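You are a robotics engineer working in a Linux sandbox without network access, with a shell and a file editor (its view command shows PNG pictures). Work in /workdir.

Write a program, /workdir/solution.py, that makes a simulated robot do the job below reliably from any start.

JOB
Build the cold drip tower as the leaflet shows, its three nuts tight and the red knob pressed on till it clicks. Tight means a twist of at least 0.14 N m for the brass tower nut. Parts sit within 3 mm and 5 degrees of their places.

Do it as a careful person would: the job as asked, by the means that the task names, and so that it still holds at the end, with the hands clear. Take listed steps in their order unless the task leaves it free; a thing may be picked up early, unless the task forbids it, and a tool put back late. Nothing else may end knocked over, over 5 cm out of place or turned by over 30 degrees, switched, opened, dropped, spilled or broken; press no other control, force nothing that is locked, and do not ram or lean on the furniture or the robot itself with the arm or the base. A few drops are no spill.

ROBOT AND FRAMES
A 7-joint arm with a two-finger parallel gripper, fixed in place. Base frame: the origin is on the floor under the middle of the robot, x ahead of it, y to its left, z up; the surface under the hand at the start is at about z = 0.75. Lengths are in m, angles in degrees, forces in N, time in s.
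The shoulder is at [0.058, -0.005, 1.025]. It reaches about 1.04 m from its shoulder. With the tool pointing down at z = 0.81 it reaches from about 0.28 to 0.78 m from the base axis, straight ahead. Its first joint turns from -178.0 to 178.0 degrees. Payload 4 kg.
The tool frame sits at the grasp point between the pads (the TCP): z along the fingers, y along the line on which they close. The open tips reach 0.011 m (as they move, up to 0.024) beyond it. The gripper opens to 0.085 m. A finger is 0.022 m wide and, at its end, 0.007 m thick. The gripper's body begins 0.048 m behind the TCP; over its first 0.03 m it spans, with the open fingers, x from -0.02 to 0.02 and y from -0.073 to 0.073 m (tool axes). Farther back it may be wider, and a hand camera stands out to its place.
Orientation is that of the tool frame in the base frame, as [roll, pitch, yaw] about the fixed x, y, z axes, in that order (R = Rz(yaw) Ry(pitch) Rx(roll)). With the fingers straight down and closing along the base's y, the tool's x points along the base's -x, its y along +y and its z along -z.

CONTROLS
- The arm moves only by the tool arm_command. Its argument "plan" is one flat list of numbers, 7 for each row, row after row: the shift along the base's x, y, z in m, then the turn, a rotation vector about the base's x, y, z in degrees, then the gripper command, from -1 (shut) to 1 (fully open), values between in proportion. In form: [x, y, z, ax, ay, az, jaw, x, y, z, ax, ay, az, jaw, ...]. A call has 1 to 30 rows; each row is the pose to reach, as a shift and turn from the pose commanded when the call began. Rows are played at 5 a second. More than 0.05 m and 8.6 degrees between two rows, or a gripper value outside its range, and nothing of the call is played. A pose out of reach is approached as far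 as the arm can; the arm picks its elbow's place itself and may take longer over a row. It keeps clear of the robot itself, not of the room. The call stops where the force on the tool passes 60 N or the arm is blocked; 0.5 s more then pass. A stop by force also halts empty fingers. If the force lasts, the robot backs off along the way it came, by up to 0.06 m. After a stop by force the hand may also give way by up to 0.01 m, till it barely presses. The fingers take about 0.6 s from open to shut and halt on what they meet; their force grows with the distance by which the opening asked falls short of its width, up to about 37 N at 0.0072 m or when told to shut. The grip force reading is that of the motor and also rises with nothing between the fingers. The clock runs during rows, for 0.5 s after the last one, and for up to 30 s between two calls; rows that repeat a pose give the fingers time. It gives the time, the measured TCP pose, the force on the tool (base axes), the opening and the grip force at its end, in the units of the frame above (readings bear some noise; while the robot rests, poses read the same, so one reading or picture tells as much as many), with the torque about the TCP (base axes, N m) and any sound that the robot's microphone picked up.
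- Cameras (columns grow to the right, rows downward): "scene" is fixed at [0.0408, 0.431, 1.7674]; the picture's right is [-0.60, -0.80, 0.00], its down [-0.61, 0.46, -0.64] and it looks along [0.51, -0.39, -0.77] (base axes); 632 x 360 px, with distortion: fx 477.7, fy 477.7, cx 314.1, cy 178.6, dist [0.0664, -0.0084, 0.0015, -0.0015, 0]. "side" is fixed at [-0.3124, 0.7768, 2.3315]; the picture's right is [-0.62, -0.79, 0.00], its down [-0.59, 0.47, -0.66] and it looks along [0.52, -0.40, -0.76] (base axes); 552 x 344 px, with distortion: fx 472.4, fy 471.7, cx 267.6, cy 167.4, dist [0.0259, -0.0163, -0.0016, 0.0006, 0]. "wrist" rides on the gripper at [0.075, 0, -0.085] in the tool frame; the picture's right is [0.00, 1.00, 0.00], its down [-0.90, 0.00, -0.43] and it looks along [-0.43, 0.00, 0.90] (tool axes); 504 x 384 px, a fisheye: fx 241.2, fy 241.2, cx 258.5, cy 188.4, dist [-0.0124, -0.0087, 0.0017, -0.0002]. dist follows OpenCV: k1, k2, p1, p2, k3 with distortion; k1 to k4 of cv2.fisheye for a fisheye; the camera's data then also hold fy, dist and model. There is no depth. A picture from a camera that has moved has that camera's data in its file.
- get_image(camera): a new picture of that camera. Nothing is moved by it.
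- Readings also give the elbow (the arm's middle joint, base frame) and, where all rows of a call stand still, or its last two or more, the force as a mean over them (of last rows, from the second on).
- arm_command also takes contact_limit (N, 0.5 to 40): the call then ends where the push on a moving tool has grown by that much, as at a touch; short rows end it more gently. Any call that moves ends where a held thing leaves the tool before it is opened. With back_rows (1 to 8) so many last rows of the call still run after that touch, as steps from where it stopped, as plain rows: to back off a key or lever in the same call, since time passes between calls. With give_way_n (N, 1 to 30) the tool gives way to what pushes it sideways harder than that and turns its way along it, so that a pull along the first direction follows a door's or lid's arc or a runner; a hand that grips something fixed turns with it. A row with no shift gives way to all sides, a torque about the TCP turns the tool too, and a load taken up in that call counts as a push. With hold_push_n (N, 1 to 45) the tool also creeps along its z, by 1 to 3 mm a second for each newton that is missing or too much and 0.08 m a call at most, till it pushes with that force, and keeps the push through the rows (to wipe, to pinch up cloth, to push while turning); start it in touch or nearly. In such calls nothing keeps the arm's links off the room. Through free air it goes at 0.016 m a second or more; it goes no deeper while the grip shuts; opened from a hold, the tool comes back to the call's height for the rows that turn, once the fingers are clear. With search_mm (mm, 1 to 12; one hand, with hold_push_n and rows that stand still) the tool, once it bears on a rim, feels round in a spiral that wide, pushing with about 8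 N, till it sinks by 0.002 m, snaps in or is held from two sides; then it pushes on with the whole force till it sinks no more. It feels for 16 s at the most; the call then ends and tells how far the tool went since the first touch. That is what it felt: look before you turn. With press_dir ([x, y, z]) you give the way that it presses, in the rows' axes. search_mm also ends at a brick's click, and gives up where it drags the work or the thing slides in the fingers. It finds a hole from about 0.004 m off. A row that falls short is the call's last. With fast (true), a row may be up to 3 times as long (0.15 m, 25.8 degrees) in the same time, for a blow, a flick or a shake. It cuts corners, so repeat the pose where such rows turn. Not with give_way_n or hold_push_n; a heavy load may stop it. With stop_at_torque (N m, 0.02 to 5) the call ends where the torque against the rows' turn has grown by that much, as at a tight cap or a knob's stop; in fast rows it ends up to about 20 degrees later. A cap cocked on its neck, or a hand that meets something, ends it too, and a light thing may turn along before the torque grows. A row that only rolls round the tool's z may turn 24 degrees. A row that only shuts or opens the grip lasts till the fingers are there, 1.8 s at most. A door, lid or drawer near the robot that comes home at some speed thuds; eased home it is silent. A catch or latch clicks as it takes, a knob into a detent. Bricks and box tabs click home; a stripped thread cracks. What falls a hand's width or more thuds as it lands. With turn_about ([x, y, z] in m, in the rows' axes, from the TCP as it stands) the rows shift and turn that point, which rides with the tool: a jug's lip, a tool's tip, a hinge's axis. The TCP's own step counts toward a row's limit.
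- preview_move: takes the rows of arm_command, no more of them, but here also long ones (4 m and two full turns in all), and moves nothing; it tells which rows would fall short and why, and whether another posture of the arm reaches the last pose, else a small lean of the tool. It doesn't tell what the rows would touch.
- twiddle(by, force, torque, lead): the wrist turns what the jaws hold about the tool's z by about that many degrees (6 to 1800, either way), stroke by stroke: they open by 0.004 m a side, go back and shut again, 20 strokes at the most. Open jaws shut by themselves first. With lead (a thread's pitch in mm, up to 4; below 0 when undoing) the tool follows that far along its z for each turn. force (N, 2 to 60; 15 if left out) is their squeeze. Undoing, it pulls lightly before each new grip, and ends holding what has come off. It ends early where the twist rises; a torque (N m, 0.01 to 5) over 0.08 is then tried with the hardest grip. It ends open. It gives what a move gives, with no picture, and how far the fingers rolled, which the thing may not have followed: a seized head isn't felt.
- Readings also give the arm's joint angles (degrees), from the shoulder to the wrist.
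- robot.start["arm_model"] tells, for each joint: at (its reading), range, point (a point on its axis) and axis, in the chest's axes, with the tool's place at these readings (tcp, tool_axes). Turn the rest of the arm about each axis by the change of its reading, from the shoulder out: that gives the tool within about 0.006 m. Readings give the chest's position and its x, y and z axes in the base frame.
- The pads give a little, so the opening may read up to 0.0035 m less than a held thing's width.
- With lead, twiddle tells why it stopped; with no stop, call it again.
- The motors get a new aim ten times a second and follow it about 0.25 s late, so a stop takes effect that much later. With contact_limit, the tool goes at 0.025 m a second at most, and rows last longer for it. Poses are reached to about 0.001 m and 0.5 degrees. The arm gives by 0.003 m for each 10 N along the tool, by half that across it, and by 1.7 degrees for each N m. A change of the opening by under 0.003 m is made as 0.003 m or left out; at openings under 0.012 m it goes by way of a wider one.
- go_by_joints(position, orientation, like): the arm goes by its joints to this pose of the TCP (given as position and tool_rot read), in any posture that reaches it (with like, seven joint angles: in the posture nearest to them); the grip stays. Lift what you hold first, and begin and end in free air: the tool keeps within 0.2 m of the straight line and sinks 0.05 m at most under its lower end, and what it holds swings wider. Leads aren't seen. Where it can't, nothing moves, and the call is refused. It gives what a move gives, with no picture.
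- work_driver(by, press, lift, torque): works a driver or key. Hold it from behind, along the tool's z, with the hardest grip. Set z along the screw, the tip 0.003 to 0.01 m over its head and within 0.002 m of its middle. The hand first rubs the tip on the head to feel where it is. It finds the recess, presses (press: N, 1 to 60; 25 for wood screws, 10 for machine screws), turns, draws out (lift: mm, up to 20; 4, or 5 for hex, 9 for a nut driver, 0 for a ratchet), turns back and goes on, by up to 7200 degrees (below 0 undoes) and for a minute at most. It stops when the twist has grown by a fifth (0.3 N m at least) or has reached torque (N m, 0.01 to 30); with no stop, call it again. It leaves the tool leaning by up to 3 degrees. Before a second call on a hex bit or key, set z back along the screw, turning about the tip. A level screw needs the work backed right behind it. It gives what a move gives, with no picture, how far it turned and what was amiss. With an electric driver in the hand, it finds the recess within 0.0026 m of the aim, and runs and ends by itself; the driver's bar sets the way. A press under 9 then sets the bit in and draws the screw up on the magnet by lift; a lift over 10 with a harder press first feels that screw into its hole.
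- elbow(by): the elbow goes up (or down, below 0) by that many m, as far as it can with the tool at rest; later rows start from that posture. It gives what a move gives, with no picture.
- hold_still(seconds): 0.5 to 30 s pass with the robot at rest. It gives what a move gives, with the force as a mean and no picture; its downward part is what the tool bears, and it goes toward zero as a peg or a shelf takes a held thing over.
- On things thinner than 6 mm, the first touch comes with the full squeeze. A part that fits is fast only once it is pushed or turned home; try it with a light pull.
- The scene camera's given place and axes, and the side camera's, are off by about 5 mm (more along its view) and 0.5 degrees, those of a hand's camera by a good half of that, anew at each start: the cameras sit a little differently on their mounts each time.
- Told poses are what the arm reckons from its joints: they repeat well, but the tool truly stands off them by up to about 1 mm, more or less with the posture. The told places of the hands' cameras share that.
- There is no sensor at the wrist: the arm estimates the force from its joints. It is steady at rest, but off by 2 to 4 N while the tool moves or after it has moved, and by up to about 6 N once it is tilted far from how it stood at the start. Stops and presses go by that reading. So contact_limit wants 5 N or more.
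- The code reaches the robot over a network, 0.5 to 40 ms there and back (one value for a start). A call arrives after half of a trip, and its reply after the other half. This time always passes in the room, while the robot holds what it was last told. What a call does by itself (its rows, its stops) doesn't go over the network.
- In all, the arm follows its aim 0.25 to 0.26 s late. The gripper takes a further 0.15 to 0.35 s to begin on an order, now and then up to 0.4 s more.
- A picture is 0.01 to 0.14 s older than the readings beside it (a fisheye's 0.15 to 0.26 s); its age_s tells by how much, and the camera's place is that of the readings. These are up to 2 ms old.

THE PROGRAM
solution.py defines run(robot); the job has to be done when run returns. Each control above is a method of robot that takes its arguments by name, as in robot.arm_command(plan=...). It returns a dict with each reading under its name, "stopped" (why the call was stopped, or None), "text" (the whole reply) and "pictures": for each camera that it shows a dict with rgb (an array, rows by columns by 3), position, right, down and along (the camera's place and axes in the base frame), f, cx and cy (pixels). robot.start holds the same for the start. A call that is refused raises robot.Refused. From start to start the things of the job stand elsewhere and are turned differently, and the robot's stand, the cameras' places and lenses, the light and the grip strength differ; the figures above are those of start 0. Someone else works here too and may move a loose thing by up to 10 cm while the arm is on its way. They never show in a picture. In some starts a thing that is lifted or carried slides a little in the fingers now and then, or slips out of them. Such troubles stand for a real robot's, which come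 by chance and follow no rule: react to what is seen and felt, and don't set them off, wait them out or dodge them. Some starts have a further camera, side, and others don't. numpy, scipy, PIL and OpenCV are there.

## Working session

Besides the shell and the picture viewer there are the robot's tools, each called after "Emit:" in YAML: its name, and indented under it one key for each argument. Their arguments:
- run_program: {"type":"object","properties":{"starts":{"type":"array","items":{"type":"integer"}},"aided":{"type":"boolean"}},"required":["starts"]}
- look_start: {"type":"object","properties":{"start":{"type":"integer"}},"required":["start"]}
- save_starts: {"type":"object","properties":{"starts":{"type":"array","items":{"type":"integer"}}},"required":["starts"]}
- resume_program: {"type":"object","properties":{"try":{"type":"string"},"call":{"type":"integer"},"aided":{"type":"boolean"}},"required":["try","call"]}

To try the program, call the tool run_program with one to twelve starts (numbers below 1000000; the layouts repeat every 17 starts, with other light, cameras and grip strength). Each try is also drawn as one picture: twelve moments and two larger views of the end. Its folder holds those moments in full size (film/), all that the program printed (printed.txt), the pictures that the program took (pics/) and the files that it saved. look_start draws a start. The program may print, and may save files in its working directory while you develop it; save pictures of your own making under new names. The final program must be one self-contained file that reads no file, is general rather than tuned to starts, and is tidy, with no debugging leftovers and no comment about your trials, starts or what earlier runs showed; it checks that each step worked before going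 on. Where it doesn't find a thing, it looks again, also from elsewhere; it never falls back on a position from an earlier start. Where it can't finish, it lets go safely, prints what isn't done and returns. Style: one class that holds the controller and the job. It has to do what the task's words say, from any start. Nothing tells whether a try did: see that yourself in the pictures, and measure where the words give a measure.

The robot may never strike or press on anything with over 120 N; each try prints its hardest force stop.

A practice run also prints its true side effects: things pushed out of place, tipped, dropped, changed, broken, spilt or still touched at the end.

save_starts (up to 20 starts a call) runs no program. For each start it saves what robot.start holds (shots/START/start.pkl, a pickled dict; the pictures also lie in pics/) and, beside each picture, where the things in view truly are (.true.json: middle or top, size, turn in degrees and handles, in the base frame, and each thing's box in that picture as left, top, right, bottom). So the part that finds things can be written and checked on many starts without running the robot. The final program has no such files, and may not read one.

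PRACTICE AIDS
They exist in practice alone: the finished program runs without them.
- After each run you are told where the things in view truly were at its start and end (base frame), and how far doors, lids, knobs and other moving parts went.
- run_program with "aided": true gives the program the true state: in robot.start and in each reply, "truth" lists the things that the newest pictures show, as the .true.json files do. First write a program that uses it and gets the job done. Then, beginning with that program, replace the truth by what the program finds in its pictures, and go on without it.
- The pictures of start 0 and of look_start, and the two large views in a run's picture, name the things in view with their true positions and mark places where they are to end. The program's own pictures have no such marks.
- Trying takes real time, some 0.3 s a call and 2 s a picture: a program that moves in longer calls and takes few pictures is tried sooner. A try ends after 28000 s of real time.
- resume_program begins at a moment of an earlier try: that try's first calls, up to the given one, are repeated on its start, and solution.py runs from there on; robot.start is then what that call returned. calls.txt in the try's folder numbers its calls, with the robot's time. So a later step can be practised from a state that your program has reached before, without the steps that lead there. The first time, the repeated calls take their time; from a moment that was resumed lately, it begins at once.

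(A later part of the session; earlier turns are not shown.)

View /tmp/a.png

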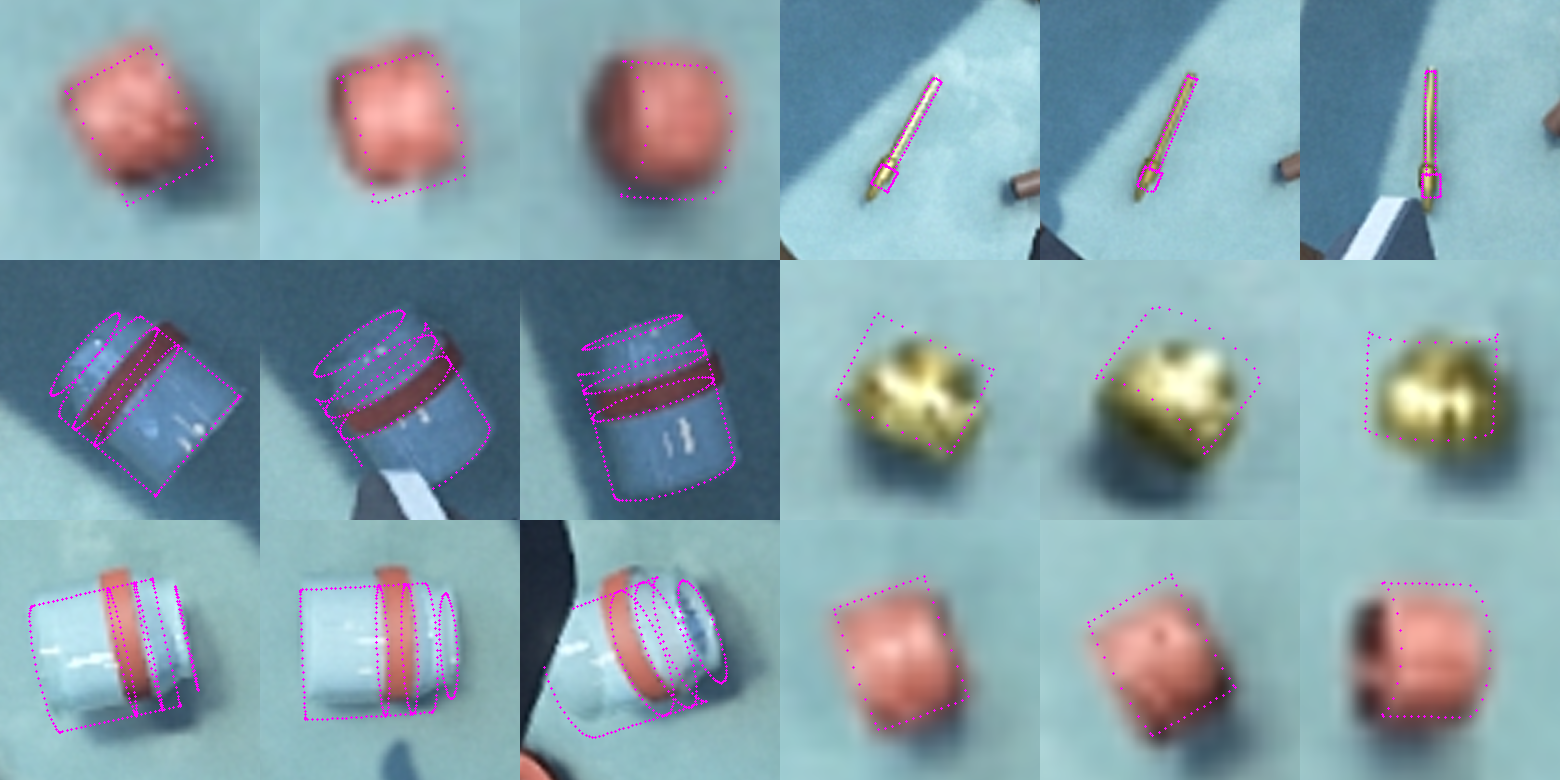

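```bash
cd /workdir && cat build.sh && wc -l src/*.py && cat src/00_head.py src/05_picture.py src/10_parts.py
```

```text
#!/bin/sh
# ./build.sh -> final program; ./build.sh dev -> with logging subclass
cd /workdir && cat src/*.py > solution.py && [ -n "$1" ] && cat dev/devtail.py >> solution.py
python3 -c "import ast;ast.parse(open('/workdir/solution.py').read())" && wc -l /workdir/solution.py
  111 src/00_head.py
  130 src/05_picture.py
  179 src/10_parts.py
  246 src/20_arm.py
  252 src/30_eye.py
  102 src/35_survey.py
   62 src/36_fallen.py
  128 src/40_plan.py
  344 src/50_job.py
 1554 total
"""Builds the cold drip tower of the leaflet, guided by the wrist camera and by touch.

Lengths are in m and angles in degrees, except joint angles, which are in radians.
"""
import contextlib
import itertools
from types import SimpleNamespace as Record

import cv2
import numpy as np
from scipy.spatial.transform import Rotation

MM = 0.001
UP = np.array([0.0, 0.0, 1.0])
TABLE = 0.75
FULL_WIDTH = 0.085
HAND_LENGTH = 0.31


def unit(v):
    return v / (np.linalg.norm(v, axis=-1, keepdims=True) + 1e-12)


def level(angle):
    """Horizontal unit vectors at these compass angles."""
    a = np.radians(angle)
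    return np.stack([np.cos(a), np.sin(a), 0 * a], -1)


def bearing(v):
    return np.degrees(np.arctan2(v[..., 1], v[..., 0]))


def span(v):
    """Horizontal length."""
    return np.hypot(v[..., 0], v[..., 1])


def wrap(angle, period=360.0):
    return (angle + period / 2) % period - period / 2


def turn(vector):
    return Rotation.from_rotvec(vector, degrees=True).as_matrix()


def turn_between(R0, R1):
    return Rotation.from_matrix(R1 @ np.swapaxes(R0, -1, -2)).as_rotvec(degrees=True)


def squared(R, like):
    """The axes R, tipped a little so that their z runs like that of the others."""
    return turn(np.degrees(np.cross(R[:, 2], like[:, 2]))) @ R


def aim(heading, lean):
    """Tool axes with the camera on the heading's side and the fingers leaning that way."""
    heading, lean = np.broadcast_arrays(np.asarray(heading, float), np.radians(lean)[...])
    z = level(heading) * np.sin(lean)[..., None] - UP * np.cos(lean)[..., None]
    y = level(heading - 90)
    return np.stack([np.cross(y, z), y, z], -1)


def at_height(p, z):
    return np.array([p[0], p[1], z])


def balls(corner, opposite, radius):
    """Spheres (x, y, z, radius) that fill a box."""
    axes = []
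    for low, high in np.sort([corner, opposite], 0).T:
        room = max(high - low - 2 * radius, 0)
        axes.append((low + high - room) / 2 + np.linspace(0, room, int(np.ceil(room / radius / 1.3)) + 1))
    return np.array([(*c, radius) for c in itertools.product(*axes)])


def link(start, end, half_depth, radius):
    """Spheres that fill a finger link running between two (y, z) points of the tool frame."""
    count = int(np.ceil(np.linalg.norm(np.subtract(end, start)) / radius / 1.3)) + 1
    across = balls((-half_depth, 0, 0), (half_depth, 0, 0), radius)[:, 0]
    return np.array([(x, y, z, radius) for y, z in np.linspace(start, end, count) for x in across])


def tip_reach(width):
    """How far the fingertips stand beyond the TCP at this opening."""
    return np.sqrt(0.05715 ** 2 - (width / 2 - 0.0049) ** 2) - 0.032


def hand_shape(width):
    """The hand at this opening as spheres in the tool frame."""
    half, tip = width / 2 / MM, tip_reach(width) / MM
    knee = (half + 26, tip - 48)
    root = (np.interp(half, [0, 9.5, 31], [57, 60, 64]), np.interp(half, [0, 9.5, 31, 42.5], [-66, -72, -85, -92]))
    finger = np.vstack([
        balls((-11, half, tip - 38), (11, half + 7, tip), 3.5),
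        link((half + 9, tip - 23), (half + 9, tip - 38), 11, 4.5),
        link((half + 8, tip - 46), knee, 13.5, 6.5),
        link(knee, root, 13.5, 6.5),
        link(root, (34, -92), 13.5, 7),
        link((half + 8, tip - 52), (13, -84), 19.5, 6)])
    body = np.vstack([
        balls((-20, -22, -49), (20, 22, -80), 8),
        balls((-30, -42, -80), (30, 42, -106), 13),
        balls((-55, -16, -86), (-30, 16, -122), 7),
        balls((33, -45, -150), (72, 45, -172), 11),
        [(82, y, -101, 16) for y in (-4, 4)],
        [(x, y, z, 8) for x, z in np.linspace((37, -123), (72, -108), 5) for y in (-6, 6)],
        [(0, 0, z, 38.5) for z in range(-122, -240, -16)],
        [(0, 0, z, 48) for z in range(-250, -340, -22)]])
    return np.vstack([finger, finger * [1, -1, 1, 1], body]) * MM

def remounted(view, mount):
    """The same view from a camera that is shifted and turned by this much, in its own axes."""
    return Record(**{**vars(view), "eye": view.eye + view.R @ mount[:3], "R": view.R @ turn(mount[3:])})


def project(view, points):
    x, y, z = np.moveaxis((points - view.eye) @ view.R, -1, 0)
    off_axis = np.hypot(x, y) + 1e-12
    angle = np.minimum(np.arctan2(off_axis, z), 1.5)
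    scale = angle * np.polyval([*view.dist[::-1], 1], angle ** 2) / off_axis
    return np.stack([x * scale, y * scale], -1) * view.f + view.centre


def lookup(image, pixels, method=cv2.INTER_LINEAR):
    """Values of an image at a two-dimensional array of pixel places; zero outside it."""
    return cv2.remap(image, pixels.astype(np.float32), None, method)


def edge_field(image, clear):
    """Cosine and sine of twice the edge normal's angle, fading to zero where there is no edge."""
    dx, dy = cv2.Scharr(image, -1, 1, 0) / 32, cv2.Scharr(image, -1, 0, 1) / 32
    xx, yy, xy = (dx * dx).sum(2), (dy * dy).sum(2), (dx * dy).sum(2)
    grain = np.median((xx + yy)[clear]) if clear.any() else 0
    return np.dstack([xx - yy, 2 * xy]) * (clear / (xx + yy + 4 * grain + 3))[..., None].astype(np.float32)


def nearest_edges(view, pixels, normals, reach):
    """How far along its normal each pixel is from a marked edge, and whether there is one in reach."""
    steps = np.arange(-reach - 1.25, reach + 1.3, 0.25)
    profile = lookup(view.image, pixels[:, None] + steps[:, None] * normals[:, None], cv2.INTER_CUBIC)
    slope = np.linalg.norm(profile[:, 6:] - profile[:, :-6], axis=2)
    before, here, after, steps = slope[:, :-2], slope[:, 1:-1], slope[:, 2:], steps[4:-4]
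    merit = np.where((here >= before) & (here > after), np.sqrt(here) * np.exp(-(steps / reach) ** 2), 0)
    best = np.arange(len(pixels)), merit.argmax(1)
    fraction = (before - after)[best] / np.minimum(before - 2 * here + after, -1e-6)[best] / 2
    return steps[best[1]] + 0.25 * fraction, np.where(merit[best] > 0, np.clip(here[best] / 12 - 0.4, 0, 1), 0)


def trace(view, outline, p, R):
    """For a stack of poses: an outline's points, their pixels and normals, and which face the camera."""
    points, along, facing = (outline[:, i:i + 3] @ np.swapaxes(R, 1, 2) for i in (0, 3, 6))
    points, girth = points + p[:, None], outline[:, 9:]
    side = np.cross(along, view.eye - points)
    ratio = np.minimum(np.abs(girth) / np.linalg.norm(side, axis=2, keepdims=True), 1)
    points = points + np.abs(girth) * ratio * np.cross(unit(side), along) + girth * np.sqrt(1 - ratio ** 2) * unit(side)
    pixels = project(view, points)
    normals = unit(project(view, points + 0.1 * MM * along) - pixels)[..., ::-1] * [1, -1]
    return points, pixels, normals, ((facing * unit(view.eye - points)).sum(2) > -0.02) & (ratio[..., 0] < 0.6)


def circle(radius, z, centre=(0, 0), angles=None, solid=False):
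    """Outline rows (point, tangent, facing, girth) of a level circle; sizes in mm.

    A circle low on a solid part shows only on the side that faces the camera."""
    if angles is None:
        angles = np.linspace(0, 360, int(np.clip(2.4 * radius, 14, 60)), endpoint=False)
    out = level(np.asarray(angles, float))
    return np.hstack([(radius * out + (*centre, z)) * MM, np.cross(UP, out), out * solid, 0 * out[:, :1]])


def wall(radius, low, high, centre=(0, 0), spacing=6):
    """Outline rows of the two flanks of an upright cylinder; sizes in mm."""
    heights = np.linspace(low, high, int((high - low) / spacing) + 2)
    return np.array([(*centre, z, *UP / MM, 0, 0, 0, girth) for z in heights for girth in (-radius, radius)]) * MM


def drum(radius, low, high):
    """The outline of a cylinder as it shows from the side; sizes in mm."""
    flanks = wall(radius, low + 1, high - 1, spacing=np.clip((high - low) / 25, 1.2, 3))
    return [flanks, circle(radius, low, solid=True), circle(radius, high, solid=True)]


def turned(outline, R):
    return np.hstack([outline[:, i:i + 3] @ R.T for i in (0, 3, 6)] + [outline[:, 9:]])


def lies(thing):
    return slant_of(thing) > 0.7 and len(thing.kind.flanks) > 0


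def own_outline(thing):
    return np.vstack(thing.kind.flanks) if lies(thing) else thing.kind.outline


def joint_outline(group):
    """The outline of several things together, about the first one's foot."""
    return np.vstack([turned(own_outline(thing), thing.R) + [*thing.p - group[0].p, *[0] * 7] for thing in group])


def displace(group, motion):
    """Shifts several things together and turns them about the first one's foot."""
    pivot, R = group[0].p, turn(motion[3:])
    for thing in group:
        thing.p, thing.R = pivot + R @ (thing.p - pivot) + motion[:3], R @ thing.R


def slant_of(thing):
    """The sine of the angle by which a thing is off upright."""
    return span(thing.R[:, 2])


def middle_of(thing):
    return thing.p + thing.R[:, 2] * thing.kind.height / 2


def columns_of(thing):
    """A thing, standing or not, as upright cylinders (x, y, radius, top)."""
    (x, y, radius, top), slant, columns = thing.kind.solids.T, slant_of(thing), []
    for share in np.linspace(1, 0, 1 + int(slant * thing.kind.height / 0.008)):
        spots = thing.p + np.c_[x, y, top * share] @ thing.R.T
        columns.append(np.c_[spots[:, :2], radius, spots[:, 2] + radius * slant])
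    return np.vstack(columns)


def lowest_of(spheres, p, R):
    return (p[2] + spheres[:, :3] @ R[2] - spheres[:, 3]).min()


def spheres_of(kind):
    """A part as spheres about its foot."""
    found = []
    for x, y, radius, top in kind.solids:
        size = min(radius, 0.006)
        for z in np.linspace(size, max(top - size, size), int(top / size / 1.6) + 1):
            for ring in np.arange(radius - size, -MM, -1.6 * size):
                angles = np.linspace(0, 360, int(5 * ring / size) + 2)[1:]
                found += [(*centre, size) for centre in (x, y, z) + ring * level(angles)]
    return np.array(found)


ROD_CIRCLE = 0.062
LEAST_MERIT, CLOSE_MERIT = 0.25, 0.35
THIRDS = np.array([0.0, 120.0, 240.0])
ROD_SPOTS = ROD_CIRCLE / MM * level(THIRDS)[:, :2]


def kind(name, count, solids, outline, rings=(), face=None, tint=None, grip=(0, 0, 0), least_merit=LEAST_MERIT, **more):
    """A kind of part; sizes in mm, from the middle of its foot.

    solids: upright cylinders (x, y, radius, top) that contain it. outline: the edges that it shows.
    rings: the circles (radius, height) by which it is first found. face: points that show its tint.
    least_merit: how well it must match to count as found. flanks: its outline when it lies, if it can do so.
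    grip: the width between the pads, their height, and how far the fingertips reach past that."""
    solids = np.array(solids, float) * MM
    width, grip_height, grip_depth = np.array(grip) * MM
    return Record(**{
        "name": name, "count": count, "solids": solids, "outline": np.vstack(outline), "rings": np.array(rings) * MM,
        "face": face, "tint": tint, "width": width, "grip_height": grip_height, "grip_depth": grip_depth,
        "height": solids[:, 3].max(), "radius": (span(solids) + solids[:, 2]).max(), "stands_at": TABLE,
        "glass": False, "three_armed": False, "turns": np.arange(0, 360, 5.0),
        "tint_spread": (0.28, 0.12, 0.14), "least_merit": least_merit, "flanks": [], **more})


def shelf_outline():
    arm = np.vstack([
        circle(44, 12, angles=np.arange(26, 95, 5.2)), circle(3.7, 12, (62, 0)),
        circle(13, 12, (62, 0), np.arange(-75, 76, 15)),
        [np.r_[np.array([x, side * (19.2 - x / 10), 12]) * MM, unit(np.array([10, -side, 0])), 0, 0, 0, 0]
         for x in (47, 52, 57) for side in (-1, 1)]])
    return [circle(24.3, 12)] + [turned(arm, turn(UP * angle)) for angle in THIRDS]


BASE = kind("base", 1, [(0, 0, 80, 16), (0, 0, 38, 22)] + [(*spot, 3, 254) for spot in ROD_SPOTS],
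            [circle(79.4, 15), circle(33.1, 20.7), circle(38.1, 20.7)]
            + [row for spot in ROD_SPOTS for row in (wall(2.75, 30, 251, spot, 9), circle(2.35, 254, spot))],
            [(79.4, 15), (33.1, 20), (38.1, 20)], three_armed=True)
SHELF = kind("shelf", 2, [(0, 0, 44, 12)] + [(*spot * k, 13.5, 12) for spot in ROD_SPOTS for k in (0.75, 1)],
             shelf_outline(), [(24.3, 12), (44, 12)], grip=(20, 10, 7), least_merit=0.5, three_armed=True, turns=THIRDS)
PILLAR = kind("pillar", 6, [(0, 0, 9, 100)],
              [circle(8.8, 100), circle(3.4, 100), wall(8.7, 10, 95, spacing=9), circle(8.7, 0, solid=True)],
              [(8.8, 100), (3.4, 100)], grip=(17.5, 88, 14), least_merit=0.36, stands_at=TABLE + 0.01,
              flanks=drum(8.7, 0, 100))
CARAFE = kind("carafe", 1, [(0, 0, 31.7, 62), (0, 0, 26, 70)],
              [circle(25.9, 70), circle(23.2, 70), circle(31.9, 51), circle(31.9, 38)],
              [(25.9, 70), (31.9, 51), (31.9, 38)], circle(31.5, 44), (-0.33, 0.13, 0.03), (63, 50, 14),
              glass=True, flanks=drum(31.7, 0, 60) + [circle(25.9, 70), circle(31.9, 51), circle(31.9, 38)])
FUNNEL = kind("funnel", 1, [(0, 0, 28, 17)], [circle(28.1, 17)],
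              [(28.1, 17)], circle(20, 15), (-0.16, 0.7, 0.47), (56, 14.7, 6), 0.4)
DISH = kind("dish", 1, [(0, 0, 30.5, 14.5)], [circle(30.5, 14.5)],
            [(30.5, 14.5)], circle(14, 6), (0.5, 0.14, 0.04), (60, 11, 7), 0.45)
LID = kind("lid", 1, [(0, 0, 31, 16)], [circle(31.1, 16), circle(3.9, 16)],
           [(31.1, 16), (3.9, 16)], circle(18, 16), (-0.1, 0.31, 0.24), (63, 13, 5), 0.38)
AMBER = kind("amber glass", 1, [(0, 0, 28, 62)], [circle(28, 62), circle(25.2, 62), circle(28, 14), wall(28, 20, 56)],
             [(28, 62), (28, 14)], circle(15, 30), (-0.28, 0.29, 0.4), (55, 50, 12),
             glass=True, flanks=drum(28, 14, 62) + drum(23, 0, 14)[:2])
BLUE = kind("blue glass", 1, [(0, 0, 31.9, 78)],
            [circle(31.9, 78), circle(29, 78), circle(31.6, 14), wall(31.6, 20, 72), circle(7.9, 19.6)],
            [(31.6, 78), (31.6, 14)], circle(18, 40), (-0.13, -0.17, -0.3), (63.5, 64, 12), 0.15,
            glass=True, flanks=drum(31.7, 20, 78) + drum(23, 0, 20)[:2])
FILTER = kind("filter", 1, [(0, 0, 19.5, 4), (0, 0, 5.6, 54)],
              [circle(19.4, 4), circle(5.4, 54, angles=np.arange(0, 360, 12)), wall(1.8, 14, 42, spacing=4)],
              [(19.4, 4), (5.4, 54)], circle(12, 4), (0.08, 0.08, -0.05), (11.5, 50, 7))
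NUT = kind("nut", 3, [(0, 0, 10.5, 14.8)], [circle(10.5, 14.8), circle(3.2, 14.8), wall(10.5, 6, 12)],
           [(10.5, 12)], circle(6.8, 14.8), (0, 0.2, 0.42), (21, 11.5, 8), 0.32,
           tint_spread=(0.28, 0.12, 0.3), flanks=drum(10.5, 0, 14.8))
KNOB = kind("knob", 1, [(0, 0, 9.6, 14)], [circle(9.3, 14), circle(9.6, 0.5, solid=True), wall(9.6, 3, 10)],
            [(9.4, 12)], circle(4.5, 14), (-0.12, 0.62, 0.39), (19.3, 11.5, 8), 0.32, flanks=drum(9.6, 0, 14))
NEEDLE = kind("needle", 1, [(0, 0, 3.5, 100), (0, 0, 6.5, 32)],
              [circle(3.3, 100), wall(3.4, 42, 97, spacing=5), circle(6.3, 30)],
              [], wall(0, 45, 95), (-0.55, 0.06, 0.38), (7, 92, 8), 0.15, stands_at=TABLE + 0.012,
              flanks=drum(3.4, 30, 100) + drum(6.3, 15, 30))
RACK = kind("rack", 1, [(x, y, 27, 10) for x in range(-50, 101, 25) for y in (-25, 25)]
            + [(x, y, 5, 35) for x in (-50, 0, 50) for y in (-26, 26)] + [(98, 0, 12, 28)], [circle(11, 26, (98, 0))])
ROD = kind("rod", 3, [(0, 0, 3, 254)], [wall(2.75, 30, 251)], grip=(6, 50, 16), turns=np.zeros(1))
LOOKALIKES = [[SHELF], [CARAFE, FUNNEL, DISH, LID, AMBER, BLUE], [FILTER, NUT, KNOB]]
ON_THE_TABLE = sum(LOOKALIKES, [])
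NEEDLE_SPOT = 0.098


def step(part, on, seat, entry, leans, rod=None, offsets=(0,)):
    """A step of the leaflet: the part, what centres it, the height of its foot when home and when it first
    meets the tower, the hand's leans that suit it, and which rod it goes on, counted from the farthest."""
    return Record(kind=part, on=on, seat=TABLE + seat * MM, entry=TABLE + entry * MM, leans=leans, rod=rod,
                  offsets=np.array(offsets) * MM)


STEPS = [
    step(CARAFE, BASE, 16, 23, (-5, 0, -10, 5), offsets=(0, 4, -4)),
    step(FUNNEL, CARAFE, 79, 86, (-5, 0, -10, 5), offsets=(0, 4, -4)),
    *[step(PILLAR, BASE, 16, 254, (58, 64, 52, 70), rod) for rod in range(3)],
    step(SHELF, BASE, 116, 254, (0, 5, -5, 10, -10)),
    step(AMBER, SHELF, 114, 128, (0, 5, -5, 10), offsets=(0, 4, -4)),
    step(FILTER, AMBER, 118, 176, (0, 4, -4)),
    step(DISH, AMBER, 173, 176, (0, 8, 15)),
    *[step(PILLAR, BASE, 128, 254, (25, 35, 45), rod) for rod in range(3)],
    step(SHELF, BASE, 228, 254, (15, 10, 20, 25)),
    *[step(NUT, BASE, 245.5, 254, (0,), rod) for rod in range(3)],
    step(BLUE, SHELF, 220, 240, (10, 0, 20, 30)),
    step(NEEDLE, BLUE, 224, 240, (0, 8, 15, 25)),
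    step(LID, BLUE, 292.3, 298, (10, 0, 20)),
    step(KNOB, NEEDLE, 314.4, 324, (0, 8, 15))]

ON_TABLE = np.diag([3 * MM, 3 * MM, 0, 0, 0, 3])[[0, 1, 5]]
SHELF_PLAY = ([4 * MM, 0, 0, 0, 0, 0], 5), ([0, 4 * MM, 0, 0, 0, 0], 5), ([0, 0, 0, 0, 0, 14], 10)
ANY_WAY = np.diag([2 * MM, 2 * MM, 2 * MM, 2, 2, 2])
FLOORS, FALL_RANGE = TABLE + np.array([0, 9, 18]) * MM, 0.4
MOUNT_DOUBT = np.diag([3 * MM, 3 * MM, 7 * MM, 0.4, 0.4, 0.4])
OPPONENTS = np.array([[1 / 3, 1, 0.5], [1 / 3, -1, 0.5], [1 / 3, 0, -1]])
ARM_ROOM = 0.56
FARTHEST_ROD, BASE_DISTANCE = 0.645, 0.56
NUT_HOME, NUT_TORQUE, NUT_PITCH, NUT_LEAST_TURN = TABLE + 0.24, 0.2, 1.0, 1400
KNOB_HOME = TABLE + 0.3096
LEAST_AGILITY = 0.035
ROUTE_HEIGHTS = [(0, 0), (0.95, 0), (0, 0.95), (0.95, 0.95), (1.12, 0), (0, 1.12), (1.12, 0.95), (0.95, 1.12),
                 (1.12, 1.12), (1.2, 1.2), (1.27, 1.27)]
LEAST_GAP = 2 * MM
HOPS = np.vstack([1.5 * level(np.arange(0, 720, 120) + [0, 0, 0, 60, 60, 60]), 3 * level(np.arange(12) * 150.0)]) * MM
SIGHT_LINE = np.array([(75 * k, 0, -85 * k, 7) for k in np.linspace(0.25, 1, 10)]) * MM
PICK_SPARE, PLACE_SPARE, ROD_SPARE = 16 * MM, 8 * MM, 25 * MM
CELL = 2 * MM
MAP = np.stack(np.meshgrid(np.arange(-0.4, 1.1, CELL), np.arange(-1.05, 1.05, CELL), [0.0]), -1)[:, :, 0]
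PATCH = np.stack(np.meshgrid(*[np.arange(-45, 46) * CELL] * 2, [0.0]), -1)[:, :, 0]


def cell_of(points):
    return (points[..., :2] - MAP[0, 0, :2]) / CELL


def match_figure(edges, gap, normal):
    """For each cell of the map, how well the edges run along a figure with its middle there.

    The figure is given for each cell of PATCH by its gap to the outline and the angle of the outline's normal."""
    band, angle = np.exp(-(gap / CELL / 0.8) ** 2), np.radians(2 * normal)
    return sum(cv2.filter2D(edges[..., k], -1, band * wave / band.sum())
               for k, wave in enumerate((np.cos(angle), np.sin(angle))))


def lying(heading):
    """The axes of a part that lies with its top towards this heading."""
    return turn(UP * heading) @ turn([0, 90, 0])


def lying_figure(part, heading):
    """For each cell of PATCH, the gap to the box that a part lying in its middle fills, and that side's normal."""
    along = np.abs(PATCH @ level(heading)) - part.height / 2
    across = np.abs(PATCH @ level(heading + 90)) - 0.53 * part.width
    return np.maximum(along, across), heading + 90 * (across > along)


def grips_from_side(part):
    """Ways to hold a part that lies, with the fingertips just clear of what it lies on."""
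    grips = []
    for (rank, lean), back in itertools.product(enumerate((60, 70, 48, 80, 36)), (0, 0.15, 0.3, 0.45)):
        R = aim(0, lean)
        depth = min((part.width / 2 - 2.5 * MM - 0.011 * R[0, 0]) / R[0, 2], part.grip_depth)
        p = UP * (part.grip_height - back * part.height) - R[:, 2] * (tip_reach(part.width) - depth)
        grips.append(Record(p=p, R=R, cost=(rank + 2 * back) * MM - 0.5 * depth))
    return grips


def grips_for(part, leans, offsets=(0,)):
    """Ways to hold a part, as TCP poses in its own frame.

    A shelf is held by its ring, and a rod with the pads facing the way that it is to be dragged."""
    spots = [(np.zeros(3), 0, 0)]
    if part is SHELF:
        spots = [(0.034 * level(60 + off), 60 + off + side, 0.1 * abs(off))
                 for off in range(-18, 19, 6) for side in (90, -90)]
    if part is ROD:
        spots = [(np.zeros(3), side + off, 0.1 * abs(off)) for off in range(-50, 51, 10) for side in (90, -90)]
    grips = []
    for (rank, lean), offset, (spot, heading, cost) in itertools.product(enumerate(leans), offsets, spots):
        R = aim(heading, lean)
        height = max(part.grip_height, 3 * MM - part.grip_depth * R[2, 2] + 0.011 * abs(R[2, 0]))
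        p = spot + UP * height - R @ [offset, 0, tip_reach(part.width) - part.grip_depth]
        grips.append(Record(p=p, R=R, cost=(cost + 0.5 * rank) * MM + 0.2 * abs(offset)))
    return grips
```

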